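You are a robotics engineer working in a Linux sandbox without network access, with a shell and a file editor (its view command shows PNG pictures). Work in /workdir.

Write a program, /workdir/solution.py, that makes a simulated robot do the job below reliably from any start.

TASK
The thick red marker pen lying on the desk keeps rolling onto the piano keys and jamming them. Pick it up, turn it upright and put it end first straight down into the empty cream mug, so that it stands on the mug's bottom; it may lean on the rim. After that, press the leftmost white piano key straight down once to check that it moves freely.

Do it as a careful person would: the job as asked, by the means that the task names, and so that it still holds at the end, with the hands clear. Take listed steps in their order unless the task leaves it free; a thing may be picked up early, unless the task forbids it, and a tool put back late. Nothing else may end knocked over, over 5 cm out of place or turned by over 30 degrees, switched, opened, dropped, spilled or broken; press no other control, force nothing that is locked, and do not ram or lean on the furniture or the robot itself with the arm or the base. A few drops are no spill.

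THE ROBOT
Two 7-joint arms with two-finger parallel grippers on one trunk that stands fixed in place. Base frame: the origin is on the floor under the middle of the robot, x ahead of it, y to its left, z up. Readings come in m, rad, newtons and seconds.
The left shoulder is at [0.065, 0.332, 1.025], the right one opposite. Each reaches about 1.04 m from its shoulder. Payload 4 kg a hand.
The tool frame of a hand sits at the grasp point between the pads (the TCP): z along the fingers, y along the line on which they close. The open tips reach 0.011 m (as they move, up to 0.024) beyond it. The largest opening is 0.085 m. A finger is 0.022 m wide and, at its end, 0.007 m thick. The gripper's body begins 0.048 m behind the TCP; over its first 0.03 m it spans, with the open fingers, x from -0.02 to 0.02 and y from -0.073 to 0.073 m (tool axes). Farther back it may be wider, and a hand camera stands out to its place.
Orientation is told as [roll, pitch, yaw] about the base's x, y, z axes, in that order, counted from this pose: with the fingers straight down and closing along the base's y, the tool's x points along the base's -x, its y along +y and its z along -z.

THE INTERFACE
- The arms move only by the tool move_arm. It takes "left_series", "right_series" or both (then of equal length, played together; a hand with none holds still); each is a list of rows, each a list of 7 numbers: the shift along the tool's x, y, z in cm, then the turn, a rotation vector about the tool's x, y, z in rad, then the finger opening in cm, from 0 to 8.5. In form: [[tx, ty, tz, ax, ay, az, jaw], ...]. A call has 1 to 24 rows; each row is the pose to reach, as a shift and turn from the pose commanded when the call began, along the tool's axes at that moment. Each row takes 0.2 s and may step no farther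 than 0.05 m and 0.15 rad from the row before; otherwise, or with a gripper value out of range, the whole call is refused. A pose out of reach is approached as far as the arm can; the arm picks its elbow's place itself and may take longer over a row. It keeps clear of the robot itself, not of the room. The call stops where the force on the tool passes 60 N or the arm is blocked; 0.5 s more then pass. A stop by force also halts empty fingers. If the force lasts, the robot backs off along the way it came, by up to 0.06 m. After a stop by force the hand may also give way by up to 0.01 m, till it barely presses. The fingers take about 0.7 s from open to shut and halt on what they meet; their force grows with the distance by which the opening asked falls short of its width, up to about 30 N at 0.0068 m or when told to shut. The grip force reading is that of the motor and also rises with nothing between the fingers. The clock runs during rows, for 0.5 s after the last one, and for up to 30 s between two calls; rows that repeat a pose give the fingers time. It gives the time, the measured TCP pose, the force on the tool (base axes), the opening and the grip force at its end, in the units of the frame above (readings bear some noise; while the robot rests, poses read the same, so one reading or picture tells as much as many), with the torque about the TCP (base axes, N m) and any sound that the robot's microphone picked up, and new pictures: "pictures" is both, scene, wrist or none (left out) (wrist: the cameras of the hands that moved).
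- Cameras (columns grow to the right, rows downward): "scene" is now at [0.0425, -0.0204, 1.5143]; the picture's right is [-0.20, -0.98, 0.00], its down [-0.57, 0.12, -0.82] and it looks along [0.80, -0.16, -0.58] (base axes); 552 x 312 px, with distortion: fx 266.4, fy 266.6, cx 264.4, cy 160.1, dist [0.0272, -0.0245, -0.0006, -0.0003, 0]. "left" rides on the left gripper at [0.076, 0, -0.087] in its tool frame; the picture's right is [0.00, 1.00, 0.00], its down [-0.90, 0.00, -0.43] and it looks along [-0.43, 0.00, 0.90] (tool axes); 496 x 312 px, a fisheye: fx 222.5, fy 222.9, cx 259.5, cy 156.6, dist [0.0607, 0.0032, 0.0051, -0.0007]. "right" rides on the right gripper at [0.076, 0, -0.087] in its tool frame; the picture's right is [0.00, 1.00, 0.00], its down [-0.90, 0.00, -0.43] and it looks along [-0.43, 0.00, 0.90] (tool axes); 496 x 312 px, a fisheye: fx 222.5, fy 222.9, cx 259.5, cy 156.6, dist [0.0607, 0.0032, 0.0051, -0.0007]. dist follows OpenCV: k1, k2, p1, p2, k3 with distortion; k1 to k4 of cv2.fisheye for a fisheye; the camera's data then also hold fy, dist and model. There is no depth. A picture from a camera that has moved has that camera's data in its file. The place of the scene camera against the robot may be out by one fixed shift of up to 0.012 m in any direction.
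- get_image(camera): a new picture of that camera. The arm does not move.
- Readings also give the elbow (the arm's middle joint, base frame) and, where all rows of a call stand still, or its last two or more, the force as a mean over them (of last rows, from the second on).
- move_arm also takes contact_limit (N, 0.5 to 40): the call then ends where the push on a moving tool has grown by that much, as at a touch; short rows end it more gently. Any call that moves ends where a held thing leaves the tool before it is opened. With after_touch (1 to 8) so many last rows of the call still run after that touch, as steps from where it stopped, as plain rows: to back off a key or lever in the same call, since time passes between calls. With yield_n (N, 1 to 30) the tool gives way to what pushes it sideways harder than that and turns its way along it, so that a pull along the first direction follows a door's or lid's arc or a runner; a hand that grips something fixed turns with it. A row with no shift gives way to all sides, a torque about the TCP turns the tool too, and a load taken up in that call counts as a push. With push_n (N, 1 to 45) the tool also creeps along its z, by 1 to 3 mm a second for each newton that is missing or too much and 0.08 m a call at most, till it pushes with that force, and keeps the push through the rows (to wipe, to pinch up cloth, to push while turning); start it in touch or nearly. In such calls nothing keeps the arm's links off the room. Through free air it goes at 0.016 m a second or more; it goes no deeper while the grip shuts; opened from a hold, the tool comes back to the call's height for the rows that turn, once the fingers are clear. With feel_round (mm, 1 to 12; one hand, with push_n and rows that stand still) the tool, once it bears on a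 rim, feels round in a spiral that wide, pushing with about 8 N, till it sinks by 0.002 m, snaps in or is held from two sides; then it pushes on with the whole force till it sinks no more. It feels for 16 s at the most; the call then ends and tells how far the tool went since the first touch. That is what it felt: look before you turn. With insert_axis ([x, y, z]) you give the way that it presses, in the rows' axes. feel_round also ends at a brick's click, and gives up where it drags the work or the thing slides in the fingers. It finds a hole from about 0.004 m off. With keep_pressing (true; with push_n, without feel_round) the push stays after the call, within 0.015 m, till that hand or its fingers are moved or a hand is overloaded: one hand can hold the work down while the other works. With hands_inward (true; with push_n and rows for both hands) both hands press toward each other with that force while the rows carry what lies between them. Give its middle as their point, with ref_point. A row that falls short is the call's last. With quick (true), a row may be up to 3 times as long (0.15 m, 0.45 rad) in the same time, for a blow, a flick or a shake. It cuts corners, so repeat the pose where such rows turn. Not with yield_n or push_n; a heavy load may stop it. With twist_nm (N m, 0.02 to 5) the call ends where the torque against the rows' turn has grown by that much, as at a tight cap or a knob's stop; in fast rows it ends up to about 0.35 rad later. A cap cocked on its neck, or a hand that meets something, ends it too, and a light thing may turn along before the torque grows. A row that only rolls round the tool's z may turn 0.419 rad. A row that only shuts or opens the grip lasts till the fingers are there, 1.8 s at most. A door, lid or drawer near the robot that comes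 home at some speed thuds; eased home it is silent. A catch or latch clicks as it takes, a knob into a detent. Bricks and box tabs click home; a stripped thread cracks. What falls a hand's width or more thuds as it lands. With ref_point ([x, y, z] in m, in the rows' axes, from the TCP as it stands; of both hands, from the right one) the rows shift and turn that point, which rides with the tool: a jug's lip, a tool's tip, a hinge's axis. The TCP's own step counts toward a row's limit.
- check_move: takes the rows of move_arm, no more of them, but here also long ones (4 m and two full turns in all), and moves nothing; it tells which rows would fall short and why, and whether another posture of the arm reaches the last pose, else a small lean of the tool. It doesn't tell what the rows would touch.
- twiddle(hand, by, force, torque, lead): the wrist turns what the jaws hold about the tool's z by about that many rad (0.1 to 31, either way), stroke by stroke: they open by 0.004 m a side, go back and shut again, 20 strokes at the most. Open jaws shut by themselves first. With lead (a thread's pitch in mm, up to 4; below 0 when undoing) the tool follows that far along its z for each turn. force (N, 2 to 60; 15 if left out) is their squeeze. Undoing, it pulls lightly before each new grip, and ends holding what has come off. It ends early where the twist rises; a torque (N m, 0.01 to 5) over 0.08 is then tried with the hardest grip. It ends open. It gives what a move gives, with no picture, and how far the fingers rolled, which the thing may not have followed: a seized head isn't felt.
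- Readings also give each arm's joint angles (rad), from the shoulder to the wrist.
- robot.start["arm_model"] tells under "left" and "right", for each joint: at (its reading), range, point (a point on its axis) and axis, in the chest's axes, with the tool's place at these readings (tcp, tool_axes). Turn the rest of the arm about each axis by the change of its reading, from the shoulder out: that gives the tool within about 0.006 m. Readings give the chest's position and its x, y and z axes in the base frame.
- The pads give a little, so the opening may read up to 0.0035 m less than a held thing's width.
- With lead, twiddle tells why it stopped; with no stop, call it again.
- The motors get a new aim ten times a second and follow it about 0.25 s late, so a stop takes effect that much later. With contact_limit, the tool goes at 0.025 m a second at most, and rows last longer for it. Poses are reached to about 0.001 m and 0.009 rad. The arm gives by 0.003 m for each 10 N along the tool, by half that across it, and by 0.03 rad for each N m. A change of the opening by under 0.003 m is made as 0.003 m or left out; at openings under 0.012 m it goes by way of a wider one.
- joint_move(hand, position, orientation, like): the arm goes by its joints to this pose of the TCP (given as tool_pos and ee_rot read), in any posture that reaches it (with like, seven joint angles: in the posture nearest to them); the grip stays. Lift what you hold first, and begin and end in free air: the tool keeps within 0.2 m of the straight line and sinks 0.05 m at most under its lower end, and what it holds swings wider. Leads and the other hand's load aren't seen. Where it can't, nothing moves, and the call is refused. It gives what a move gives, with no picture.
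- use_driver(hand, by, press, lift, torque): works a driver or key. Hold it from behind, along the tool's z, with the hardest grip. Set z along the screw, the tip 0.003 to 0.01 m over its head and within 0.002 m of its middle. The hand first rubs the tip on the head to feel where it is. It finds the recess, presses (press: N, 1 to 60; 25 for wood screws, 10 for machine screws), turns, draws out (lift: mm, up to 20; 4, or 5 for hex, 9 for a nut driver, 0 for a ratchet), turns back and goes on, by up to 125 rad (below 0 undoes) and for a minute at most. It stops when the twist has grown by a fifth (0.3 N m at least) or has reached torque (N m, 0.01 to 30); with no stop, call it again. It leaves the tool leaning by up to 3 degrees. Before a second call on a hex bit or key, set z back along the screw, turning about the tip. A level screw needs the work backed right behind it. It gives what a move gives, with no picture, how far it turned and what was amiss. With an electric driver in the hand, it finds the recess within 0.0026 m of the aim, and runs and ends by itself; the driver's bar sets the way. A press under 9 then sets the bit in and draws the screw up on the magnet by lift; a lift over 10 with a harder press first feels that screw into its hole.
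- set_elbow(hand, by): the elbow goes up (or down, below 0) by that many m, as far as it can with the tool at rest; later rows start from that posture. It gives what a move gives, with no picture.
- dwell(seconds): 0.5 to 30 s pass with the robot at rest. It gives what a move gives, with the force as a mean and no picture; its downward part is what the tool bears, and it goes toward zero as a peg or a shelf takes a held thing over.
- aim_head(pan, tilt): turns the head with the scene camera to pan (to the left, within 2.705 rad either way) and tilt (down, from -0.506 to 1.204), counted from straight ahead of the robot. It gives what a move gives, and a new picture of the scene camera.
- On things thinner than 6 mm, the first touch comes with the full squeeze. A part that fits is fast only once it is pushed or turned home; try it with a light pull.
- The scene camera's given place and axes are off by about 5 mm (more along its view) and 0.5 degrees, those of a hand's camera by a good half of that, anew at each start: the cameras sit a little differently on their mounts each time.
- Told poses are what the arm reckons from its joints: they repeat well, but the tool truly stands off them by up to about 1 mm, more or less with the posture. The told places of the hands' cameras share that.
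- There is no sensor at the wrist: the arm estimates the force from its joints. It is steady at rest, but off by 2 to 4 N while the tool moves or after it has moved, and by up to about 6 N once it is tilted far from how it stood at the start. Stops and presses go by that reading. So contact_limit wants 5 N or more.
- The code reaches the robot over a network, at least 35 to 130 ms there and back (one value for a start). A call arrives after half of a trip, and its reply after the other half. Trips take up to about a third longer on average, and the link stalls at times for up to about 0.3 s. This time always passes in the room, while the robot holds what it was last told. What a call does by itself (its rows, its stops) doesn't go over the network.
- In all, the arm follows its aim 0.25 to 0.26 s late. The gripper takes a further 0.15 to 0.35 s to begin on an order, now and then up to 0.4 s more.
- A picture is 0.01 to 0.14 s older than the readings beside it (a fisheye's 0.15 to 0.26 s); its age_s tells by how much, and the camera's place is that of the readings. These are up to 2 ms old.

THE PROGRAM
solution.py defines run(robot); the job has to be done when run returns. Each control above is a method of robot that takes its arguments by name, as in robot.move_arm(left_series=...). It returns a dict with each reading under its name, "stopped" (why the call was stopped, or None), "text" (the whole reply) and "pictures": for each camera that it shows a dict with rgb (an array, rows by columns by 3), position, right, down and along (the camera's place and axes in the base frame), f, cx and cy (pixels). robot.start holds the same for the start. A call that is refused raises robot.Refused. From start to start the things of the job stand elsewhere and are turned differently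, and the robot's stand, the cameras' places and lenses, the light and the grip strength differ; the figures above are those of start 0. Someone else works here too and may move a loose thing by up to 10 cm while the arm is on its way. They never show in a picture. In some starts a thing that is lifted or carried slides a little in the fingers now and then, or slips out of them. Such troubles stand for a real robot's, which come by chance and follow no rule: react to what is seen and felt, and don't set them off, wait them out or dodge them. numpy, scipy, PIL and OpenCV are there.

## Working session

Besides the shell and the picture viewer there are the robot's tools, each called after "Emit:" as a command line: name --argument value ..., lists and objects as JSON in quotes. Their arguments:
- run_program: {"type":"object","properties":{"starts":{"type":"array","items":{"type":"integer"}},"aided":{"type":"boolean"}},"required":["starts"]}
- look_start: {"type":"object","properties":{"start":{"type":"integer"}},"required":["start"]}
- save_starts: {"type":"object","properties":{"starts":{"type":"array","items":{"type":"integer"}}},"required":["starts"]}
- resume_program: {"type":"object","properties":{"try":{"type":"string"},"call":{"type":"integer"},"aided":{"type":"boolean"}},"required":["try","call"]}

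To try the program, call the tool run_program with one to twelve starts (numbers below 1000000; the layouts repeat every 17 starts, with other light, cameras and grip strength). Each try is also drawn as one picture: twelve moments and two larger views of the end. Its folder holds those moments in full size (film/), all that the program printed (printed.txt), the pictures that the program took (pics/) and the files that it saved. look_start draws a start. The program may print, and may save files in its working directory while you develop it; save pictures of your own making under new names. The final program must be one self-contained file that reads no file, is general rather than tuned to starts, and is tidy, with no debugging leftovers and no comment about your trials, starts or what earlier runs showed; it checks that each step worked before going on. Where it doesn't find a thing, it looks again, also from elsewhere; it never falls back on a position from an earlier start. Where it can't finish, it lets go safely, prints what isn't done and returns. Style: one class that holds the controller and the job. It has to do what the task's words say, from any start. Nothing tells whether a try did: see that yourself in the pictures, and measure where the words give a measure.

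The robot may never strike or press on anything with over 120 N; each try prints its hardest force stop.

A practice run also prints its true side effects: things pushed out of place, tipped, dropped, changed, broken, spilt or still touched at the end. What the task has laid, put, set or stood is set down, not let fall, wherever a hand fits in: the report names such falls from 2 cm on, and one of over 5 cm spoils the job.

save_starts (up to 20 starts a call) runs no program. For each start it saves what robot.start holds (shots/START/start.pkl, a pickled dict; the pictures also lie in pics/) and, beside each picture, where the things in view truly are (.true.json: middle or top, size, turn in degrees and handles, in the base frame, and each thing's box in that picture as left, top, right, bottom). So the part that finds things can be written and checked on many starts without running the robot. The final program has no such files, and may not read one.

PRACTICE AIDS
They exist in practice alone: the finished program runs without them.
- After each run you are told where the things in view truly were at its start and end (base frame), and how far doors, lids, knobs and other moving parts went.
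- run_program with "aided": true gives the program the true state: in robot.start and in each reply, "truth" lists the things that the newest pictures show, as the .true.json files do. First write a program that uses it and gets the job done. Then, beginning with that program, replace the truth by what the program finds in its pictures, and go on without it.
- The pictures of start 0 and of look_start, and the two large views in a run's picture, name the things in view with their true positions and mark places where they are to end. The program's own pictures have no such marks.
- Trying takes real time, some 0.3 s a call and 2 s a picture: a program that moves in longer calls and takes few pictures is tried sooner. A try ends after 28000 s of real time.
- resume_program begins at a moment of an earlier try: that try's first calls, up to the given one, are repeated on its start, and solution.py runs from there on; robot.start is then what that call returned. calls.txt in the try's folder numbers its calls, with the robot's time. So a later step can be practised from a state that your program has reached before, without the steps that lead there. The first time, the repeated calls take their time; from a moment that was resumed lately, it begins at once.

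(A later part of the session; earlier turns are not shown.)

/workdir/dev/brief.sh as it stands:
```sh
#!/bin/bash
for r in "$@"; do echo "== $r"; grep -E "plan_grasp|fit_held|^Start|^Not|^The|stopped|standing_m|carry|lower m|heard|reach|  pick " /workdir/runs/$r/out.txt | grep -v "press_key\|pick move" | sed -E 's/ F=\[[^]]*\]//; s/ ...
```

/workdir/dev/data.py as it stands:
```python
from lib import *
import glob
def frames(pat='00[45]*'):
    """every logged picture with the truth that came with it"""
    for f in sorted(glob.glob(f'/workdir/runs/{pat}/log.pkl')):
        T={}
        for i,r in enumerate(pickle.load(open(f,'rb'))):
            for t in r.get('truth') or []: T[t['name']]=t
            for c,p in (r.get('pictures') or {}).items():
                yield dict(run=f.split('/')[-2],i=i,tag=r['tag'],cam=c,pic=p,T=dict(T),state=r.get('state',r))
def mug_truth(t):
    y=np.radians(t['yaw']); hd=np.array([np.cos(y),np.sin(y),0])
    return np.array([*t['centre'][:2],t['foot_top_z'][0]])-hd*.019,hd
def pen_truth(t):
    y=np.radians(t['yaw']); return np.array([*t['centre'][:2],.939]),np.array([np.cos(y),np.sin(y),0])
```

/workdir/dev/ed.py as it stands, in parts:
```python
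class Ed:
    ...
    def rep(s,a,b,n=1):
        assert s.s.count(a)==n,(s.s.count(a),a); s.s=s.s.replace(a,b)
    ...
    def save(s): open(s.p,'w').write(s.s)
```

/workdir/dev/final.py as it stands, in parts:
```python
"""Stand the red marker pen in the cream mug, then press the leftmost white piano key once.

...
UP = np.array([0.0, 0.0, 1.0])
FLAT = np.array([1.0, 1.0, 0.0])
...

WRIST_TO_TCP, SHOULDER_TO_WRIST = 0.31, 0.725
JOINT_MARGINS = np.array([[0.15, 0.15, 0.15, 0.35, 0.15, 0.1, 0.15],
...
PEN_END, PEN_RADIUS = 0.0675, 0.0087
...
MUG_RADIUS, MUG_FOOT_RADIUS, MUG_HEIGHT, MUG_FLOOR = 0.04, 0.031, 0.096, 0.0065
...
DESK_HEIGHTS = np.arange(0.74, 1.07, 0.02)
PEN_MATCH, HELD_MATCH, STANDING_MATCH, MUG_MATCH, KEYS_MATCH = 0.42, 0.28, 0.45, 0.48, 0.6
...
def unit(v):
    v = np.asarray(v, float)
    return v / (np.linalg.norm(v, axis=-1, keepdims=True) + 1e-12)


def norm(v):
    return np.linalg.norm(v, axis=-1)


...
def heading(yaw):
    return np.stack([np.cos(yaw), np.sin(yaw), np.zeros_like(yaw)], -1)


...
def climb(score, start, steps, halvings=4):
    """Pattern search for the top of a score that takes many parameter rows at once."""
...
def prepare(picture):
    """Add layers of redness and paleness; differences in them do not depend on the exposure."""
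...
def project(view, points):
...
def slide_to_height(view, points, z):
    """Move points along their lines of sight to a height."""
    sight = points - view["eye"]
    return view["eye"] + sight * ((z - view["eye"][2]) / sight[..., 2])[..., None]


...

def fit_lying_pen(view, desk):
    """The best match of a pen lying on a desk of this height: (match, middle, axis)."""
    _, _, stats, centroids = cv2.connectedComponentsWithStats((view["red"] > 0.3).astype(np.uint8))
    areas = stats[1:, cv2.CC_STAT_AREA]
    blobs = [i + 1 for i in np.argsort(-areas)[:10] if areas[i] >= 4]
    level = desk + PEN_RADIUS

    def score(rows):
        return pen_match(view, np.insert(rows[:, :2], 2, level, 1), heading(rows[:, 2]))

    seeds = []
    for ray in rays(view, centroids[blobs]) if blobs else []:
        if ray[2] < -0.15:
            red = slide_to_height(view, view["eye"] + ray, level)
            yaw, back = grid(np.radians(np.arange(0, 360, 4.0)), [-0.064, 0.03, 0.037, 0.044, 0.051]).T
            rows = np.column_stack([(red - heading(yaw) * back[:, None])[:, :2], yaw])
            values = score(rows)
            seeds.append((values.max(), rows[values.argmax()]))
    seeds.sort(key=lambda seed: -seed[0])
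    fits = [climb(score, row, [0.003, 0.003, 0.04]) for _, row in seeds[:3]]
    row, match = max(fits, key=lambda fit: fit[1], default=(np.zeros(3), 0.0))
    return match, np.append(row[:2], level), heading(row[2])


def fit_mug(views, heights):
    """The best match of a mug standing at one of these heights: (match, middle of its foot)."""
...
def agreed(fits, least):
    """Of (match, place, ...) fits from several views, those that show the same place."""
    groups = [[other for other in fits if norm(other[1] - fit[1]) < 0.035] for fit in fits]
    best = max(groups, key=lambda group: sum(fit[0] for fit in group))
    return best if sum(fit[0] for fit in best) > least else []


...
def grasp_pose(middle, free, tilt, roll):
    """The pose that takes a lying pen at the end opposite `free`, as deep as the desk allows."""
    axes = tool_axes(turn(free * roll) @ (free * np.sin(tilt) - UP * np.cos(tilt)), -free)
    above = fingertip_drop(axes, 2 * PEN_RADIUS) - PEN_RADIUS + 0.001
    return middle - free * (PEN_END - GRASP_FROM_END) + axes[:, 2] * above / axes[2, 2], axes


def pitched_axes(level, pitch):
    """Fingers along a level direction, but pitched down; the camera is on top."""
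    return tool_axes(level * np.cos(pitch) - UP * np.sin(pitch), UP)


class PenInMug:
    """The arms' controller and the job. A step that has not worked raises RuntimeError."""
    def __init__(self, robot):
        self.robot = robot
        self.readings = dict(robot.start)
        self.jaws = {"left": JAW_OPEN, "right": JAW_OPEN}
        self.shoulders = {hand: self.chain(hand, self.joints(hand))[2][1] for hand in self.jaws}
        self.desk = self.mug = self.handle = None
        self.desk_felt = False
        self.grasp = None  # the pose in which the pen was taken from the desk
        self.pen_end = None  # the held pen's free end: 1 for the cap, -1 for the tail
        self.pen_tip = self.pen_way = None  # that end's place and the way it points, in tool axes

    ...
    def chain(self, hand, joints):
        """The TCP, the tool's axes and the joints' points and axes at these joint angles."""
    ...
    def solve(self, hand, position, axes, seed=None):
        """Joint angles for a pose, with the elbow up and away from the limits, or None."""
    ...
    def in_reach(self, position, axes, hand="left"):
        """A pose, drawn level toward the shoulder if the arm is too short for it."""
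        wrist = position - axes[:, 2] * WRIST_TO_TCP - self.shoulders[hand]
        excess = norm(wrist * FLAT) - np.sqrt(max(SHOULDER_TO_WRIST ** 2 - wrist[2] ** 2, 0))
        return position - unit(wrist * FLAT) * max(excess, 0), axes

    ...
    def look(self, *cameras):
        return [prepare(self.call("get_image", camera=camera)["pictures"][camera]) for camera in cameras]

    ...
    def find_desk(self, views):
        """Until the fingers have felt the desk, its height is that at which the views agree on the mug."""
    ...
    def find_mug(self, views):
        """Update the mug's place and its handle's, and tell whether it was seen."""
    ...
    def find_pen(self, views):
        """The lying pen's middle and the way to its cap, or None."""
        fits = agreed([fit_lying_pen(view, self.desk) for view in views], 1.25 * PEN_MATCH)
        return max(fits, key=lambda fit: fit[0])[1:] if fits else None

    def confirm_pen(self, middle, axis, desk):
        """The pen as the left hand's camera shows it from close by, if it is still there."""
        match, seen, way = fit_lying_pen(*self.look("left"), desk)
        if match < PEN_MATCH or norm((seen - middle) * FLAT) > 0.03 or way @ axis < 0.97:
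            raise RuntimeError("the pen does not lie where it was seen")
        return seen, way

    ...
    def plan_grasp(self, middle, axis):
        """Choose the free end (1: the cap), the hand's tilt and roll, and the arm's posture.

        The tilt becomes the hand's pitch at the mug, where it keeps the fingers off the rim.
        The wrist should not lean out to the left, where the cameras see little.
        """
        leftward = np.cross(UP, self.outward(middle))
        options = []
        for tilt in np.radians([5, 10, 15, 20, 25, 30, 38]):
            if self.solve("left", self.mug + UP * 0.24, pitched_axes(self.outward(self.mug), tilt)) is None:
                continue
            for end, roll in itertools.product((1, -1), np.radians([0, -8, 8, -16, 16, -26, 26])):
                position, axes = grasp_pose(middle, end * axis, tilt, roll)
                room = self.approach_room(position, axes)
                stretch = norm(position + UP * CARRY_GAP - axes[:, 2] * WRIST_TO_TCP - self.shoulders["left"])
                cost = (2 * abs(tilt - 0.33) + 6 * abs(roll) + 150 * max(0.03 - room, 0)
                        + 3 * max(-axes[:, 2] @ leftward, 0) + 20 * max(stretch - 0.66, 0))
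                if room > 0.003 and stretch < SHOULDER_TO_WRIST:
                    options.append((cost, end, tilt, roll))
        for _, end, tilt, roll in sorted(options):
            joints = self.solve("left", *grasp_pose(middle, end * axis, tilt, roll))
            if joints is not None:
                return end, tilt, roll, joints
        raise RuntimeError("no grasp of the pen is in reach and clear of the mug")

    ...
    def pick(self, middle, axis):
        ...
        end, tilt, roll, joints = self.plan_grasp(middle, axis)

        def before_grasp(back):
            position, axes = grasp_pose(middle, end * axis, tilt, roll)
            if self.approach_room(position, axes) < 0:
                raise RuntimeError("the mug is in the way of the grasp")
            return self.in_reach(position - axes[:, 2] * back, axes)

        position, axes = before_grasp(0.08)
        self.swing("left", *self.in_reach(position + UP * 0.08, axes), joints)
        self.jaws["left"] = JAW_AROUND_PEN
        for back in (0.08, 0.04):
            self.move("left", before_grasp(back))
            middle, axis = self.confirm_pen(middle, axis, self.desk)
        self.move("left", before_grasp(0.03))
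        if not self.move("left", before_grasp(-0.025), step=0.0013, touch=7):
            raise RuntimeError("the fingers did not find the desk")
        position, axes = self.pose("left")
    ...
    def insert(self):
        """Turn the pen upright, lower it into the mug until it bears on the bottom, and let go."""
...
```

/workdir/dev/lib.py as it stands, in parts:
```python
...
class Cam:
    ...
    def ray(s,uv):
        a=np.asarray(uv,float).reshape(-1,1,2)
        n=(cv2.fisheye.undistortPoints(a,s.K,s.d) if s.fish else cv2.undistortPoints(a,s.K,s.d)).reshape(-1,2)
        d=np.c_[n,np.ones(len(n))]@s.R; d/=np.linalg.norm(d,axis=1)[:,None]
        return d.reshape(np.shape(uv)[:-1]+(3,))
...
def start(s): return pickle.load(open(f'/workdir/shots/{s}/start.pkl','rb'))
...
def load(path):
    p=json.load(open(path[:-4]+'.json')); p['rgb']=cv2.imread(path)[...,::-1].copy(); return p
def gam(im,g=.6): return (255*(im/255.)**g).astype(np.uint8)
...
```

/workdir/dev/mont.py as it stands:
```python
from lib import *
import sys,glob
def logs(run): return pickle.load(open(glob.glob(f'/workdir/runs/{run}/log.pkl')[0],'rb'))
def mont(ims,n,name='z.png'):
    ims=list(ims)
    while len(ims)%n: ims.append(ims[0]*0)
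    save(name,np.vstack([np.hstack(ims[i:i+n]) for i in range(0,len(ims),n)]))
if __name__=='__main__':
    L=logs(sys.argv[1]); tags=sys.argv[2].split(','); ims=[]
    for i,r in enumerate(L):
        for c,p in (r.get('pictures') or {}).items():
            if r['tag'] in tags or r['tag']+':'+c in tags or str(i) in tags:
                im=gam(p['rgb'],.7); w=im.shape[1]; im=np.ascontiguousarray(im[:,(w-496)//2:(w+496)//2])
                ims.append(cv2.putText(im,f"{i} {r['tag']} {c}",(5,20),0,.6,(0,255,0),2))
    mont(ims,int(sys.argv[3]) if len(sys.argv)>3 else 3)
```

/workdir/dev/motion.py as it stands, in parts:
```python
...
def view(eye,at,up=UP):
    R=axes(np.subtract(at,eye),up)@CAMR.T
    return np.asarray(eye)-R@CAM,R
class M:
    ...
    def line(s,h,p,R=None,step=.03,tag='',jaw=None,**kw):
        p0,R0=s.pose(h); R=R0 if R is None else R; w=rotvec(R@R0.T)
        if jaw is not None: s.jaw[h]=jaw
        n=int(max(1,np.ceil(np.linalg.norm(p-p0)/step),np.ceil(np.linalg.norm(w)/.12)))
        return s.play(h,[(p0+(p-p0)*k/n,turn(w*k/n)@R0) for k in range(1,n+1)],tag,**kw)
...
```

```bash
cd /workdir/dev; cat ed.py; cat > /tmp/e1.py <<'E'
from ed import Ed
e=Ed()
e.rep('''def pen_match(view, middle, axis):''','''def crossing(eyes, points):
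    """Where the lines of sight to these points come closest; a near camera counts more."""
    sight = unit(points - eyes)
    across = (np.eye(3) - sight[:, None] * sight[..., None]) / norm(points - eyes)[:, None, None] ** 2
    return np.linalg.solve(across.sum(0), np.einsum("nij,nj->i", across, eyes))


def pen_match(view, middle, axis):''')
e.rep('''        if not self.desk_felt:
            match, foot = fit_mug(views, DESK_HEIGHTS)
            if match < MUG_MATCH:
                return False
            self.desk = foot[2]
        return True
''','''        if not self.desk_felt:
            height = fit_mug(views, DESK_HEIGHTS)[1][2]
            fits = agreed([(*fit_mug([view], [height]), view["eye"]) for view in views], 2 * MUG_MATCH)
            if not fits:
                return False
            _, feet, eyes = map(np.array, zip(*fits))
            self.desk = crossing(eyes, feet + UP * MUG_HEIGHT / 2)[2] - MUG_HEIGHT / 2
        return True
''')
e.rep('''    crossing = np.repeat(spots + UP * MUG_HEIGHT''','''    opening = np.repeat(spots + UP * MUG_HEIGHT''')
e.rep('''unit(crossing - foot)''','''unit(opening - foot)''')
e.save()
E
PYTHONPATH=. python /tmp/e1.py
cat > t_desk.py <<'E'
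from data import *
import final as F,sys
class R: start=start(0); Refused=ValueError
groups={}
for fr in frames(sys.argv[1]):
    if fr['tag']=='survey': groups.setdefault(fr['run'],[]).append(fr)
for run,frs in groups.items():
    frs=[f for k,f in enumerate(frs) if k%4]
    for k in range(0,min(len(frs),int(sys.argv[2])*3),3):
        g=frs[k:k+3]
        if len(g)<3: continue
        vs=[F.prepare(x['pic']) for x in g]; foot,hd=mug_truth(g[-1]['T']['mug'])
        j=F.PenInMug(R); ok=j.find_desk(vs)
        m,f=F.fit_mug(vs,F.DESK_HEIGHTS)
        ok2=ok and j.find_mug(vs)
        s=[F.fit_mug([v],[.93]) for v in vs]
        print(run,g[0]['i'],'joint %.2f %+.0f'%(m,1e3*(f[2]-.93)),'desk',ok and round(1e3*(j.desk-.93)),'mug',ok2 and np.round(1e3*(j.mug-foot))[:2].tolist(),' single',[('%.2f'%a,np.round(1e3*(b-foot))[:2].tolist()) for a,b in s])
E
python t_desk.py '00[678]*' 3
```

```text
class Ed:
    def __init__(s,p='/workdir/dev/final.py'): s.p=p; s.s=open(p).read()
    def rep(s,a,b,n=1):
        assert s.s.count(a)==n,(s.s.count(a),a); s.s=s.s.replace(a,b)
    def cut(s,a,b,new):
        i=s.s.index(a); j=s.s.index(b,i+1); s.s=s.s[:i]+new+s.s[j:]
    def save(s): open(s.p,'w').write(s.s)
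006_start7 4 joint 0.63 +8 desk 7 mug [-3.0, 3.0]  single [('0.77', [4.0, 2.0]), ('0.70', [22.0, 5.0]), ('0.64', [-4.0, 8.0])]
006_start7 20 joint 0.63 +8 desk 6 mug [-3.0, 3.0]  single [('0.76', [4.0, 2.0]), ('0.70', [22.0, 5.0]), ('0.65', [-4.0, 8.0])]
006_start7 68 joint 0.59 +8 desk 6 mug [-3.0, 4.0]  single [('0.76', [4.0, 2.0]), ('0.67', [21.0, 5.0]), ('0.58', [-4.0, 9.0])]
006_start8 4 joint 0.68 +5 desk 0 mug [1.0, -1.0]  single [('0.83', [2.0, 0.0]), ('0.89', [12.0, -6.0]), ('0.73', [-6.0, -1.0])]
006_start8 20 joint 0.69 +5 desk 1 mug [1.0, -2.0]  single [('0.84', [2.0, 0.0]), ('0.89', [12.0, -6.0]), ('0.73', [-6.0, -1.0])]
006_start8 57 joint 0.64 +4 desk 1 mug [1.0, -1.0]  single [('0.79', [1.0, 1.0]), ('0.85', [12.0, -6.0]), ('0.68', [-6.0, -2.0])]
007_start10 4 joint 0.66 +4 desk 4 mug [-6.0, -2.0]  single [('0.72', [1.0, -3.0]), ('0.74', [-7.0, -7.0]), ('0.71', [-4.0, 5.0])]
007_start10 21 joint 0.66 +4 desk 4 mug [-5.0, -2.0]  single [('0.73', [1.0, -2.0]), ('0.71', [-6.0, -6.0]), ('0.68', [-3.0, 6.0])]
007_start10 68 joint 0.61 +4 desk 3 mug [-5.0, -1.0]  single [('0.68', [1.0, -2.0]), ('0.69', [-6.0, -6.0]), ('0.67', [-2.0, 6.0])]
007_start7 4 joint 0.63 +8 desk 7 mug [-3.0, 3.0]  single [('0.78', [5.0, 2.0]), ('0.69', [21.0, 5.0]), ('0.64', [-4.0, 8.0])]
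007_start7 21 joint 0.63 +8 desk 7 mug [-3.0, 4.0]  single [('0.78', [5.0, 2.0]), ('0.69', [21.0, 5.0]), ('0.65', [-4.0, 8.0])]
007_start7 44 joint 0.63 +8 desk 7 mug [-3.0, 4.0]  single [('0.77', [5.0, 2.0]), ('0.69', [21.0, 5.0]), ('0.65', [-4.0, 8.0])]
007_start9 4 joint 0.56 +5 desk 2 mug [-1.0, 0.0]  single [('0.72', [2.0, 1.0]), ('0.71', [5.0, -6.0]), ('0.56', [-2.0, 5.0])]
007_start9 43 joint 0.51 +4 desk 3 mug [-2.0, 1.0]  single [('0.68', [2.0, 2.0]), ('0.64', [6.0, -8.0]), ('0.56', [-3.0, 5.0])]
008_start1 4 joint 0.65 -2 desk -4 mug [6.0, 3.0]  single [('0.82', [-1.0, 7.0]), ('0.78', [3.0, -5.0]), ('0.67', [3.0, 0.0])]
008_start1 16 joint 0.66 -1 desk -4 mug [5.0, 2.0]  single [('0.81', [-1.0, 6.0]), ('0.78', [3.0, -5.0]), ('0.67', [3.0, 0.0])]
008_start1 58 joint 0.61 -3 desk -3 mug [6.0, 2.0]  single [('0.76', [-0.0, 6.0]), ('0.72', [4.0, -5.0]), ('0.63', [3.0, 0.0])]
008_start11 4 joint 0.71 -2 desk -3 mug [2.0, 9.0]  single [('0.83', [-5.0, 8.0]), ('0.79', [-4.0, 11.0]), ('0.75', [8.0, 8.0])]
008_start11 27 joint 0.70 -1 desk -2 mug [1.0, 8.0]  single [('0.82', [-5.0, 7.0]), ('0.79', [-4.0, 11.0]), ('0.74', [8.0, 8.0])]
008_start11 32 joint 0.70 -1 desk -2 mug [1.0, 9.0]  single [('0.83', [-5.0, 7.0]), ('0.79', [-4.0, 11.0]), ('0.74', [8.0, 8.0])]
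008_start12 4 joint 0.60 +3 desk -1 mug [5.0, 5.0]  single [('0.72', [-2.0, 7.0]), ('0.70', [13.0, -2.0]), ('0.60', [8.0, 6.0])]
008_start12 36 joint 0.60 +2 desk -1 mug [5.0, 5.0]  single [('0.74', [-1.0, 7.0]), ('0.70', [13.0, -2.0]), ('0.60', [9.0, 6.0])]
008_start12 68 joint 0.61 +3 desk -1 mug [5.0, 5.0]  single [('0.73', [-2.0, 7.0]), ('0.70', [13.0, -2.0]), ('0.60', [8.0, 6.0])]
008_start14 4 joint 0.60 +8 desk -1 mug [0.0, 2.0]  single [('0.71', [-2.0, 7.0]), ('0.86', [1.0, -7.0]), ('0.67', [-0.0, 3.0])]
008_start14 43 joint 0.57 +8 desk -1 mug [1.0, 2.0]  single [('0.68', [-2.0, 7.0]), ('0.82', [1.0, -7.0]), ('0.64', [-1.0, 3.0])]
008_start16 4 joint 0.41 -6 desk -6 mug [8.0, 8.0]  single [('0.79', [-6.0, 13.0]), ('0.76', [29.0, -2.0]), ('0.79', [-1.0, 0.0])]
008_start16 10 joint 0.40 -4 desk -8 mug [5.0, 8.0]  single [('0.76', [-2.0, 9.0]), ('0.76', [30.0, -1.0]), ('0.78', [-3.0, 0.0])]
008_start16 16 joint 0.42 -5 desk -7 mug [4.0, 9.0]  single [('0.76', [-2.0, 11.0]), ('0.76', [28.0, -2.0]), ('0.79', [-4.0, 2.0])]
```

```bash
cd /workdir/dev; ./brief.sh 008_start11 008_start12 | cut -c1-170 | uniq | head -70
```

```text
== 008_start11
       plan_grasp [1, 0.0873, 0.0, [0.1111, 0.7681, 0.0044, 1.0102, -0.092, 1.3543, -1.6644]]
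       pick [0.9292, [-0.1046, -0.0, 0.0272], [-0.9962, 0.0, 0.0872]]
22 carry 24 t=49.0 p=[0.74, 0.2285, 1.0017] w=0.0 q=[0.08, 0.6, -0.09, 1.3, 0.03, 0.73, -1.18] stopped in row 17 (left hand): the held thing left the tool; the commanded 
Starting on the pen again: the pen has left the fingers.
       plan_grasp [-1, 0.3491, -0.1396, [0.4225, 0.9393, 0.0076, 0.715, 0.3609, 1.397, 1.3975]]
Starting on the pen again: a pose is out of the left hand's reach.
       plan_grasp [-1, 0.3491, -0.1396, [0.4227, 0.9412, 0.0076, 0.7112, 0.3612, 1.4007, 1.3933]]
Starting on the pen again: a pose is out of the left hand's reach.
       plan_grasp [-1, 0.3491, -0.1396, [0.4242, 0.9525, 0.0079, 0.6875, 0.362, 1.4209, 1.3753]]
Starting on the pen again: a pose is out of the left hand's reach.
       plan_grasp [-1, 0.3491, -0.1396, [0.423, 0.9413, 0.0076, 0.7108, 0.3612, 1.401, 1.3932]]
Starting on the pen again: a pose is out of the left hand's reach.
       plan_grasp [-1, 0.3491, -0.1396, [0.4225, 0.9392, 0.0076, 0.7153, 0.3609, 1.3969, 1.3975]]
Starting on the pen again: a pose is out of the left hand's reach.
       plan_grasp [-1, 0.3491, -0.1396, [0.4226, 0.9404, 0.0076, 0.7128, 0.361, 1.399, 1.3955]]
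Starting on the pen again: a pose is out of the left hand's reach.
       plan_grasp [-1, 0.3491, -0.1396, [0.4225, 0.9405, 0.0076, 0.7126, 0.3612, 1.4, 1.3933]]
Starting on the pen again: a pose is out of the left hand's reach.
       plan_grasp [-1, 0.3491, -0.1396, [0.4243, 0.9501, 0.0078, 0.6925, 0.362, 1.4176, 1.3765]]
Starting on the pen again: a pose is out of the left hand's reach.
       plan_grasp [-1, 0.3491, -0.1396, [0.4227, 0.9411, 0.0076, 0.7114, 0.3612, 1.4006, 1.3933]]
Starting on the pen again: a pose is out of the left hand's reach.
       plan_grasp [-1, 0.3491, -0.1396, [0.4243, 0.9519, 0.0078, 0.6888, 0.362, 1.4202, 1.3749]]
Starting on the pen again: a pose is out of the left hand's reach.
       plan_grasp [-1, 0.3491, -0.1396, [0.4237, 0.9516, 0.0078, 0.6894, 0.362, 1.4198, 1.3753]]
Starting on the pen again: a pose is out of the left hand's reach.
Not done: the pen does not stand in the mug; the leftmost key has not gone down
== 008_start12
       plan_grasp [1, 0.3491, 0.0, [0.4476, 0.5818, 0.0006, 1.399, 0.3634, 1.0269, 1.875]]
       pick [0.9298, [-0.098, -0.0, 0.0566], [-0.9397, 0.0, 0.342]]
22 carry 24 t=52.6 p=[0.7587, 0.1548, 1.0168] w=0.0167 q=[0.3, 0.61, 0.05, 1.3, 0.07, 0.61, 1.23]  
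23 carry 24 t=58.2 p=[0.922, 0.1328, 1.1622] w=0.0167 q=[0.29, 0.76, 0.17, 0.93, -0.37, 0.33, 0.45]  
24 carry 4 t=59.7 p=[0.948, 0.1282, 1.1619] w=0.0167 q=[0.28, 0.82, 0.16, 0.89, -0.44, 0.23, 0.35]  
Starting on the pen again: a pose is out of the right hand's reach.
25 carry 24 t=65.4 p=[0.792, 0.1486, 1.0361] w=0.0167 q=[0.23, 0.64, 0.01, 1.23, -0.08, 0.56, 1.15]  
26 carry 24 t=70.8 p=[0.6298, 0.1746, 0.984] w=0.0167 q=[0.34, 0.55, -0.09, 1.37, 0.37, 1.01, 1.82]  
27 carry 3 t=72.0 p=[0.6095, 0.1774, 0.9834] w=0.0167 q=[0.38, 0.54, -0.08, 1.4, 0.4, 1.06, 1.91]  
28 clear_away 21 t=77.1 p=[0.6092, 0.177, 0.9577] w=0.0167 q=[0.39, 0.56, -0.07, 1.44, 0.42, 1.0, 1.88] stopped in row 21 (left hand): TOUCH
       plan_grasp [1, 0.3491, 0.0, [0.4412, 0.5867, 0.0005, 1.3997, 0.363, 1.0172, 1.8866]]
       pick [0.9296, [-0.0986, 0.0, 0.0564], [-0.9397, 0.0, 0.342]]
54 carry 24 t=124.0 p=[0.7557, 0.1555, 1.0143] w=0.0167 q=[0.3, 0.61, 0.04, 1.3, 0.06, 0.61, 1.26]  
55 carry 24 t=129.4 p=[0.9157, 0.1331, 1.162] w=0.0167 q=[0.3, 0.75, 0.18, 0.94, -0.35, 0.36, 0.48]  
56 carry 5 t=131.0 p=[0.9488, 0.128, 1.1627] w=0.0167 q=[0.28, 0.83, 0.17, 0.88, -0.45, 0.24, 0.35]  
Starting on the pen again: a pose is out of the right hand's reach.
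57 carry 24 t=136.6 p=[0.7945, 0.1485, 1.0517] w=0.0167 q=[0.25, 0.63, 0.04, 1.21, -0.09, 0.57, 1.12]  
58 carry 24 t=141.9 p=[0.6353, 0.1734, 0.9854] w=0.0167 q=[0.34, 0.55, -0.08, 1.37, 0.34, 0.99, 1.81]  
59 carry 4 t=143.3 p=[0.6093, 0.1768, 0.9829] w=0.0167 q=[0.37, 0.54, -0.1, 1.4, 0.41, 1.05, 1.9]  
60 clear_away 21 t=148.3 p=[0.6084, 0.1766, 0.9573] w=0.0167 q=[0.39, 0.56, -0.07, 1.45, 0.41, 0.99, 1.89] stopped in row 21 (left hand): TOUCH
       plan_grasp [1, 0.3491, 0.0, [0.4421, 0.5892, 0.0006, 1.3956, 0.3633, 1.0206, 1.8814]]
Starting on the pen again: the pen does not lie where it was seen.
       plan_grasp [1, 0.3491, 0.0, [0.442, 0.5875, 0.0005, 1.3986, 0.3633, 1.0185, 1.8835]]
Starting on the pen again: the pen does not lie where it was seen.
       plan_grasp [1, 0.3491, 0.0, [0.4408, 0.5889, 0.0005, 1.3961, 0.3626, 1.0183, 1.8876]]
       pick [0.9292, [-0.0986, 0.0, 0.0556], [-0.9397, 0.0, 0.342]]
106 carry 24 t=238.6 p=[0.7573, 0.1531, 1.016] w=0.0167 q=[0.31, 0.61, 0.06, 1.31, 0.06, 0.6, 1.24]  
107 carry 24 t=244.0 p=[0.919, 0.1321, 1.1616] w=0.0167 q=[0.29, 0.76, 0.18, 0.95, -0.4, 0.32, 0.48]  
108 carry 4 t=245.6 p=[0.9448, 0.1254, 1.1613] w=0.0167 q=[0.3, 0.82, 0.18, 0.9, -0.47, 0.23, 0.36]  
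Starting on the pen again: a pose is out of the right hand's reach.
109 carry 24 t=251.2 p=[0.7913, 0.1491, 1.0518] w=0.0167 q=[0.24, 0.63, 0.03, 1.2, -0.11, 0.6, 1.17]  
110 carry 24 t=256.6 p=[0.6297, 0.1734, 0.9834] w=0.0167 q=[0.36, 0.56, -0.06, 1.37, 0.35, 1.01, 1.83]  
111 carry 3 t=257.8 p=[0.6101, 0.1757, 0.9818] w=0.0167 q=[0.39, 0.55, -0.08, 1.39, 0.4, 1.07, 1.9]  
112 clear_away 21 t=262.7 p=[0.6093, 0.1763, 0.9568] w=0.0167 q=[0.4, 0.57, -0.05, 1.44, 0.4, 1.0, 1.89] stopped in row 21 (left hand): TOUCH
       plan_grasp [1, 0.3491, 0.0, [0.4419, 0.5914, 0.0006, 1.393, 0.3635, 1.0217, 1.8793]]
       pick [0.9306, [-0.0992, 0.0, 0.057], [-0.9397, 0.0, 0.342]]
138 carry 24 t=310.3 p=[0.7553, 0.1544, 1.0167] w=0.0167 q=[0.31, 0.61, 0.06, 1.29, 0.08, 0.63, 1.23]  
139 carry 24 t=315.8 p=[0.9135, 0.1323, 1.1642] w=0.0167 q=[0.3, 0.74, 0.18, 0.94, -0.36, 0.36, 0.48]  
140 carry 5 t=317.4 p=[0.9478, 0.1283, 1.1642] w=0.0167 q=[0.28, 0.82, 0.16, 0.89, -0.46, 0.22, 0.36]  
Starting on the pen again: a pose is out of the right hand's reach.
141 carry 24 t=323.0 p=[0.7942, 0.1481, 1.055] w=0.0167 q=[0.23, 0.63, 0.02, 1.2, -0.09, 0.59, 1.14]  
```

```bash
cd /workdir/dev; cat > t_reach.py <<'E'
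from lib import *
import final as F
class R: start=start(0); Refused=ValueError
j=F.PenInMug(R)
np.set_printoptions(precision=3,suppress=True)
for h in('left','right'):
    print(np.array(R.start['arm_model'][h]['range']).T)
    for q4 in(0,.2,.35,.5,.6,.7,.8,1.0):
        q=np.array([0,.5,0,q4,0,.8,0]); t,ax,P,A=j.chain(h,q)
        print(h,q4,np.linalg.norm(t-ax[:,2]*.31-j.shoulders[h]).round(4),np.linalg.norm(P[5]-P[1]).round(4),P[1],j.shoulders[h])
# start 11 
m=np.array([.745,.189,.939])
for yaw in np.radians(np.arange(0,360,30)):
    p,a=F.grasp_pose(m,F.heading(yaw),.349,-.14)
    q=j.solve('left',p,a)
    if q is None: continue
    p2,_=j.in_reach(p-a[:,2]*.08,a); p3,_=j.in_reach(p2+F.UP*.08,a)
    print(round(np.degrees(yaw)),q,j.solve('left',p2,a,q),j.solve('left',p3,a,q),np.linalg.norm(p3-a[:,2]*.31-j.shoulders['left']).round(3))
for mx in(.8,.9,.97,1.0):
  for b in(1.0,.75,1.25):
    lv=F.heading(b); p,a=j.in_reach(np.array([mx,.13,.93])+F.UP*.37-lv*.24,F.pitched_axes(lv,.4),'right')
    print(mx,b,p,j.solve('right',p,a),np.linalg.norm(p-a[:,2]*.31-j.shoulders['right']).round(3))
E
python t_reach.py
```

```text
[[-3.054 -2.199 -3.054  0.035 -3.054 -2.042 -3.054]
 [ 3.054  2.199  3.054  2.531  3.054  2.042  3.054]]
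left 0 0.7324 0.7352 [0.06  0.335 1.024] [0.065 0.332 1.024]
left 0.2 0.7284 0.7316 [0.06  0.335 1.024] [0.065 0.332 1.024]
left 0.35 0.7208 0.7242 [0.06  0.335 1.024] [0.065 0.332 1.024]
left 0.5 0.7092 0.7128 [0.06  0.335 1.024] [0.065 0.332 1.024]
left 0.6 0.6993 0.703 [0.06  0.335 1.024] [0.065 0.332 1.024]
left 0.7 0.6876 0.6916 [0.06  0.335 1.024] [0.065 0.332 1.024]
left 0.8 0.6744 0.6784 [0.06  0.335 1.024] [0.065 0.332 1.024]
left 1.0 0.6429 0.6472 [0.06  0.335 1.024] [0.065 0.332 1.024]
[[-3.054 -2.199 -3.054  0.035 -3.054 -2.042 -3.054]
 [ 3.054  2.199  3.054  2.531  3.054  2.042  3.054]]
right 0 0.7335 0.7351 [ 0.06  -0.335  1.024] [ 0.063 -0.335  1.024]
right 0.2 0.7298 0.7316 [ 0.06  -0.335  1.024] [ 0.063 -0.335  1.024]
right 0.35 0.7223 0.7242 [ 0.06  -0.335  1.024] [ 0.063 -0.335  1.024]
right 0.5 0.7108 0.7128 [ 0.06  -0.335  1.024] [ 0.063 -0.335  1.024]
right 0.6 0.701 0.703 [ 0.06  -0.335  1.024] [ 0.063 -0.335  1.024]
right 0.7 0.6894 0.6915 [ 0.06  -0.335  1.024] [ 0.063 -0.335  1.024]
right 0.8 0.6762 0.6784 [ 0.06  -0.335  1.024] [ 0.063 -0.335  1.024]
right 1.0 0.6449 0.6472 [ 0.06  -0.335  1.024] [ 0.063 -0.335  1.024]
0 [ 0.101  0.644 -0.139  1.304  0.03   0.828  2.904] [ 0.068  0.524 -0.171  1.27   0.03   0.983  2.904] [ 0.083  0.503 -0.16   1.048  0.021  1.226  2.904] 0.634
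30 [ 0.319  0.681 -0.004  1.225  0.219  0.911  2.165] [ 0.345  0.569 -0.004  1.183  0.206  1.067  2.175] [ 0.345  0.556 -0.003  0.949  0.186  1.309  2.227] 0.652
60 [0.412 0.845 0.005 0.905 0.348 1.232 1.57 ] [0.455 0.783 0.005 0.789 0.339 1.414 1.591] [0.454 0.833 0.008 0.431 0.335 1.704 1.694] 0.716
300 [-0.022  0.92  -0.005  0.753 -0.371  1.426 -2.054] [-0.067  0.91  -0.007  0.536 -0.369  1.653 -2.095] None 0.725
330 [ 0.047  0.717  0.002  1.156 -0.325  1.036 -2.554] [ 0.007  0.625  0.002  1.084 -0.309  1.204 -2.57 ] [ 0.007  0.622  0.001  0.834 -0.29   1.446 -2.648] 0.67
0.8 1.0 [ 0.67  -0.072  1.3  ] [ 0.024  0.346 -0.021  1.226 -1.087  1.011  1.304] 0.602
0.8 0.75 [ 0.624 -0.034  1.3  ] [ 0.266  0.135 -0.012  1.503 -0.898  0.565  1.012] 0.541
0.8 1.25 [ 0.724 -0.098  1.3  ] [-0.08   0.698 -0.034  0.639 -1.094  1.429  1.25 ] 0.696
0.9 1.0 [ 0.77  -0.072  1.3  ] [ 0.018  0.629 -0.031  0.766 -0.989  1.102  1.129] 0.681
0.9 0.75 [ 0.724 -0.034  1.3  ] [ 0.202  0.372 -0.024  1.187 -0.85   0.656  0.964] 0.611
0.9 1.25 [ 0.759 -0.094  1.3  ] None 0.725
0.97 1.0 [ 0.824 -0.073  1.3  ] None 0.725
0.97 0.75 [ 0.794 -0.034  1.3  ] [ 0.176  0.562 -0.028  0.884 -0.768  0.753  0.863] 0.664
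0.97 1.25 [ 0.759 -0.092  1.3  ] None 0.725
1.0 1.0 [ 0.824 -0.074  1.3  ] None 0.725
1.0 0.75 [ 0.824 -0.034  1.3  ] [ 0.169  0.658 -0.028  0.712 -0.723  0.815  0.801] 0.688
1.0 1.25 [ 0.759 -0.09   1.3  ] None 0.725
```

```bash
cd /workdir; grep -B7 "does not lie" runs/008_start12/out.txt | cut -c1-170 | head -30
```

```text
       fit_lying_pen [0.6805, [0.6506, 0.1964, 0.9383], [0.7971, 0.6038, 0.0]]
       fit_lying_pen [0.5404, [0.6467, 0.2133, 0.9383], [0.8206, 0.5715, 0.0]]
       plan_grasp [1, 0.3491, 0.0, [0.4421, 0.5892, 0.0006, 1.3956, 0.3633, 1.0206, 1.8814]]
71 pick joint_move left 0 t=171.3 p=[0.5935, 0.1529, 1.1125] F=[0.7, -0.2, -0.7] w=0.0851 q=[0.48, 0.48, -0.03, 1.07, 0.33, 1.44, 1.98]  
72 pick move_arm left 4 t=173.2 p=[0.5929, 0.1537, 1.0328] F=[1.2, 0.2, -0.4] w=0.0424 q=[0.47, 0.5, -0.03, 1.29, 0.35, 1.22, 1.89]  
73 confirm_pen pic left ([0.644, 0.198, 0.939], 35.0, 0, [0.968, 0.134, 0.977])
       fit_lying_pen [0.6313, [1.298, -0.0739, 0.9383], [0.9792, -0.203, 0.0]]
Starting on the pen again: the pen does not lie where it was seen.
--
       fit_lying_pen [0.6786, [0.6502, 0.1965, 0.9383], [0.7986, 0.6019, 0.0]]
       fit_lying_pen [0.5519, [0.6463, 0.2129, 0.9383], [0.8248, 0.5655, 0.0]]
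       plan_grasp [1, 0.3491, 0.0, [0.442, 0.5875, 0.0005, 1.3986, 0.3633, 1.0185, 1.8835]]
81 pick joint_move left 0 t=192.8 p=[0.593, 0.1534, 1.1121] F=[1.7, -1.3, -0.3] w=0.0851 q=[0.46, 0.49, -0.06, 1.06, 0.35, 1.46, 1.97]  
82 pick move_arm left 4 t=194.7 p=[0.5932, 0.1533, 1.0335] F=[2.1, 0.8, 0.2] w=0.042 q=[0.47, 0.5, -0.03, 1.3, 0.35, 1.2, 1.9]  
83 confirm_pen pic left ([0.644, 0.198, 0.939], 35.0, 0, [0.968, 0.134, 0.977])
       fit_lying_pen [0.6169, [1.2981, -0.0736, 0.9383], [0.9781, -0.2079, 0.0]]
Starting on the pen again: the pen does not lie where it was seen.
--
       fit_lying_pen [0.6904, [0.6511, 0.1956, 0.9383], [0.7787, 0.6273, 0.0]]
       fit_lying_pen [0.552, [0.6463, 0.2118, 0.9383], [0.8119, 0.5837, 0.0]]
       plan_grasp [1, 0.3491, 0.0, [0.4471, 0.5999, 0.0009, 1.3763, 0.3653, 1.0399, 1.8505]]
283 pick joint_move left 0 t=646.1 p=[0.5953, 0.1507, 1.1121] F=[1.8, 0.2, 1.8] w=0.0851 q=[0.48, 0.5, -0.03, 1.04, 0.33, 1.46, 1.95]  
284 pick move_arm left 4 t=648.0 p=[0.5951, 0.1507, 1.0328] F=[1.8, -0.8, 3.3] w=0.042 q=[0.48, 0.52, -0.03, 1.26, 0.36, 1.24, 1.86]  
285 confirm_pen pic left ([0.644, 0.197, 0.939], 37.0, 0, [0.968, 0.134, 0.977])
       fit_lying_pen [0.6225, [1.2982, -0.0713, 0.9383], [0.9797, -0.2006, 0.0]]
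Starting on the pen again: the pen does not lie where it was seen.
--
       fit_lying_pen [0.6817, [0.6511, 0.1954, 0.9383], [0.7803, 0.6254, 0.0]]
       fit_lying_pen [0.5583, [0.6458, 0.2117, 0.9383], [0.8134, 0.5817, 0.0]]
       plan_grasp [1, 0.3491, 0.0, [0.4471, 0.5993, 0.0009, 1.3773, 0.3651, 1.0386, 1.8527]]
```

```bash
cd /workdir/dev; cat > /tmp/v.py <<'E'
from mont import *
import final as F
L=logs('008_start12'); ims=[]
for i in (73,83):
    p=L[i]['pictures']['left']; v=F.prepare(p); m,c,a=F.fit_lying_pen(v,.9296)
    im=gam(p['rgb'],.7).copy(); u,w=F.project(v,np.array([c-a*F.PEN_END,c+a*F.PEN_END]))
    cv2.line(im,(int(u[0]),int(w[0])),(int(u[1]),int(w[1])),(0,255,0),1); ims.append(im)
    c=np.array([.644,.198,.938]); print(F.climb(lambda r:F.pen_match(v,np.insert(r[:,:2],2,.938,1),F.heading(r[:,2])),[.644,.198,.61],[.003,.003,.04]))
save('z.png',np.hstack(ims),1.5)
E
PYTHONPATH=. python /tmp/v.py
```

```text
Traceback (most recent call last):
  File "/tmp/v.py", line 1, in <module>
    from mont import *
  File "/workdir/dev/mont.py", line 1, in <module>
    from lib import *
  File "/workdir/dev/lib.py", line 1, in <module>
    import json,pickle,numpy as np,cv2
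ModuleNotFoundError: No module named 'cv2'
```

View /workdir/pics/z.png

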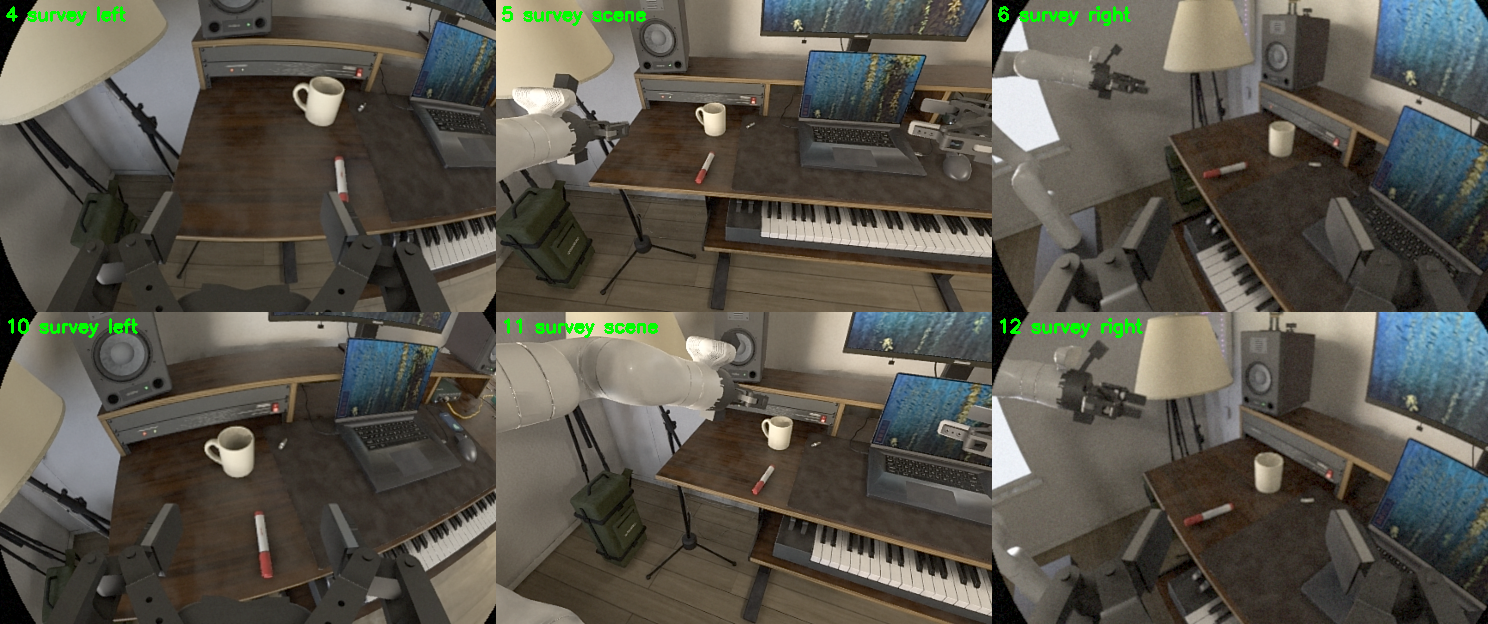

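```bash
cd /workdir/dev; cp /tmp/v.py v.py; python v.py
```

```text
(array([0.6456875, 0.2011875, 0.595    ]), 0.6171582341194153)
(array([0.645125 , 0.2023125, 0.6225   ]), 0.6097217202186584)
```

View /workdir/pics/z.png

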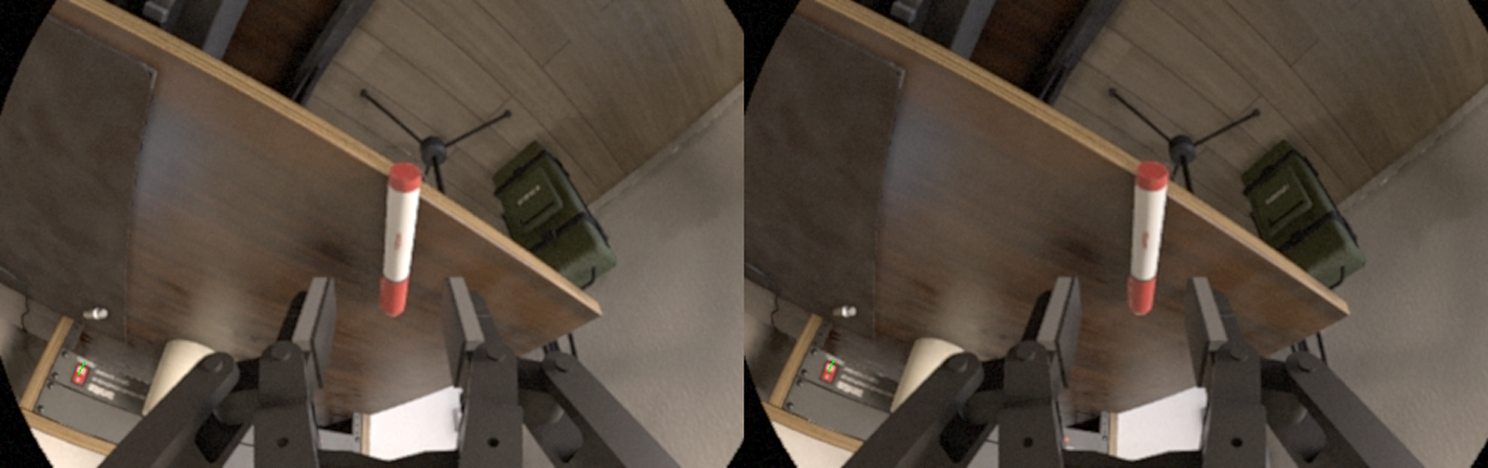

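```bash
cd /workdir/dev; cat > e1.py <<'E'
from ed import Ed
e=Ed()
e.rep("WRIST_TO_TCP, SHOULDER_TO_WRIST = 0.31, 0.725","WRIST_TO_TCP, SHOULDER_TO_WRIST = 0.31, 0.712")
e.rep('''def fit_lying_pen(view, desk):
    """The best match of a pen lying on a desk of this height: (match, middle, axis)."""''','''def fit_lying_pen(view, desk, around, within):
    """The best match of a pen lying in this part of a desk of this height: (match, middle, axis)."""''')
e.rep('''        if ray[2] < -0.15:
            red = slide_to_height(view, view["eye"] + ray, level)
''','''        red = slide_to_height(view, view["eye"] + ray, level)
        if ray[2] < -0.15 and norm((red - around) * FLAT) < within + PEN_END:
''')
e.rep('''agreed([fit_lying_pen(view, self.desk) for view in views], 1.25 * PEN_MATCH)''','''agreed([fit_lying_pen(view, self.desk, self.shoulders["left"], 1.0) for view in views], 1.25 * PEN_MATCH)''')
e.rep('''fit_lying_pen(*self.look("left"), desk)''','''fit_lying_pen(*self.look("left"), desk, middle, 0.05)''')
e.rep('''        self.grasp = None  # the pose''','''        self.tried = []  # the places at which the hand has gone for the pen
        self.grasp = None  # the pose''')
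e.rep('''+ 20 * max(stretch - 0.66, 0))''','''+ 20 * max(stretch - 0.66, 0)
                        + 2 * sum(norm(position - place) < 0.02 for place in self.tried))''')
e.rep('''        position, axes = before_grasp(0.08)
''','''        self.tried.append(before_grasp(0)[0])
        position, axes = before_grasp(0.08)
''')
e.save()
E
python e1.py; python t_reach.py | tail -17
python - <<'E'
from data import *
for f in sorted(glob.glob('/workdir/runs/*/log.pkl')):
    last=None; out=[]
    for i,r in enumerate(pickle.load(open(f,'rb'))):
        for t in r.get('truth') or []:
            if t['name']=='marker pen' and t['centre'][2]<.942 and r['tag'] in('start','survey','confirm_pen'):
                c=(t['centre'][:2],t['yaw'])
                if last is None or np.linalg.norm(np.subtract(c[0],last[0]))>.015: out.append(c)
                last=c
    print(f.split('/')[-2],out)
E
```

```text
0 [ 0.101  0.644 -0.139  1.304  0.03   0.828  2.904] [ 0.068  0.524 -0.171  1.27   0.03   0.983  2.904] [ 0.083  0.503 -0.16   1.048  0.021  1.226  2.904] 0.634
30 [ 0.319  0.681 -0.004  1.225  0.219  0.911  2.165] [ 0.345  0.569 -0.004  1.183  0.206  1.067  2.175] [ 0.345  0.556 -0.003  0.949  0.186  1.309  2.227] 0.652
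60 [0.412 0.845 0.005 0.905 0.348 1.232 1.57 ] [0.455 0.783 0.005 0.789 0.339 1.414 1.591] [0.454 0.812 0.007 0.474 0.335 1.683 1.687] 0.712
300 [-0.022  0.92  -0.005  0.753 -0.371  1.426 -2.054] [-0.067  0.91  -0.007  0.536 -0.369  1.653 -2.095] [-0.067  0.819 -0.007  0.46  -0.379  1.808 -2.157] 0.712
330 [ 0.047  0.717  0.002  1.156 -0.325  1.036 -2.554] [ 0.007  0.625  0.002  1.084 -0.309  1.204 -2.57 ] [ 0.007  0.622  0.001  0.834 -0.29   1.446 -2.648] 0.67
0.8 1.0 [ 0.67  -0.072  1.3  ] [ 0.024  0.346 -0.021  1.226 -1.087  1.011  1.304] 0.602
0.8 0.75 [ 0.624 -0.034  1.3  ] [ 0.266  0.135 -0.012  1.503 -0.898  0.565  1.012] 0.541
0.8 1.25 [ 0.724 -0.098  1.3  ] [-0.08   0.698 -0.034  0.639 -1.094  1.429  1.25 ] 0.696
0.9 1.0 [ 0.77  -0.072  1.3  ] [ 0.018  0.629 -0.031  0.766 -0.989  1.102  1.129] 0.681
0.9 0.75 [ 0.724 -0.034  1.3  ] [ 0.202  0.372 -0.024  1.187 -0.85   0.656  0.964] 0.611
0.9 1.25 [ 0.744 -0.094  1.3  ] [-0.069  0.78  -0.037  0.48  -1.078  1.456  1.178] 0.712
0.97 1.0 [ 0.808 -0.073  1.3  ] [ 0.018  0.778 -0.034  0.483 -0.935  1.18   1.01 ] 0.712
0.97 0.75 [ 0.794 -0.034  1.3  ] [ 0.176  0.562 -0.028  0.884 -0.768  0.753  0.863] 0.664
0.97 1.25 [ 0.744 -0.091  1.3  ] [-0.064  0.78  -0.037  0.481 -1.076  1.452  1.176] 0.712
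1.0 1.0 [ 0.808 -0.074  1.3  ] [ 0.016  0.779 -0.034  0.483 -0.935  1.182  1.011] 0.712
1.0 0.75 [ 0.824 -0.034  1.3  ] [ 0.169  0.658 -0.028  0.712 -0.723  0.815  0.801] 0.688
1.0 1.25 [ 0.744 -0.09   1.3  ] [-0.062  0.78  -0.037  0.481 -1.076  1.45   1.175] 0.712Traceback (most recent call last):
  File "<stdin>", line 6, in <module>
KeyError: 'tag'
```

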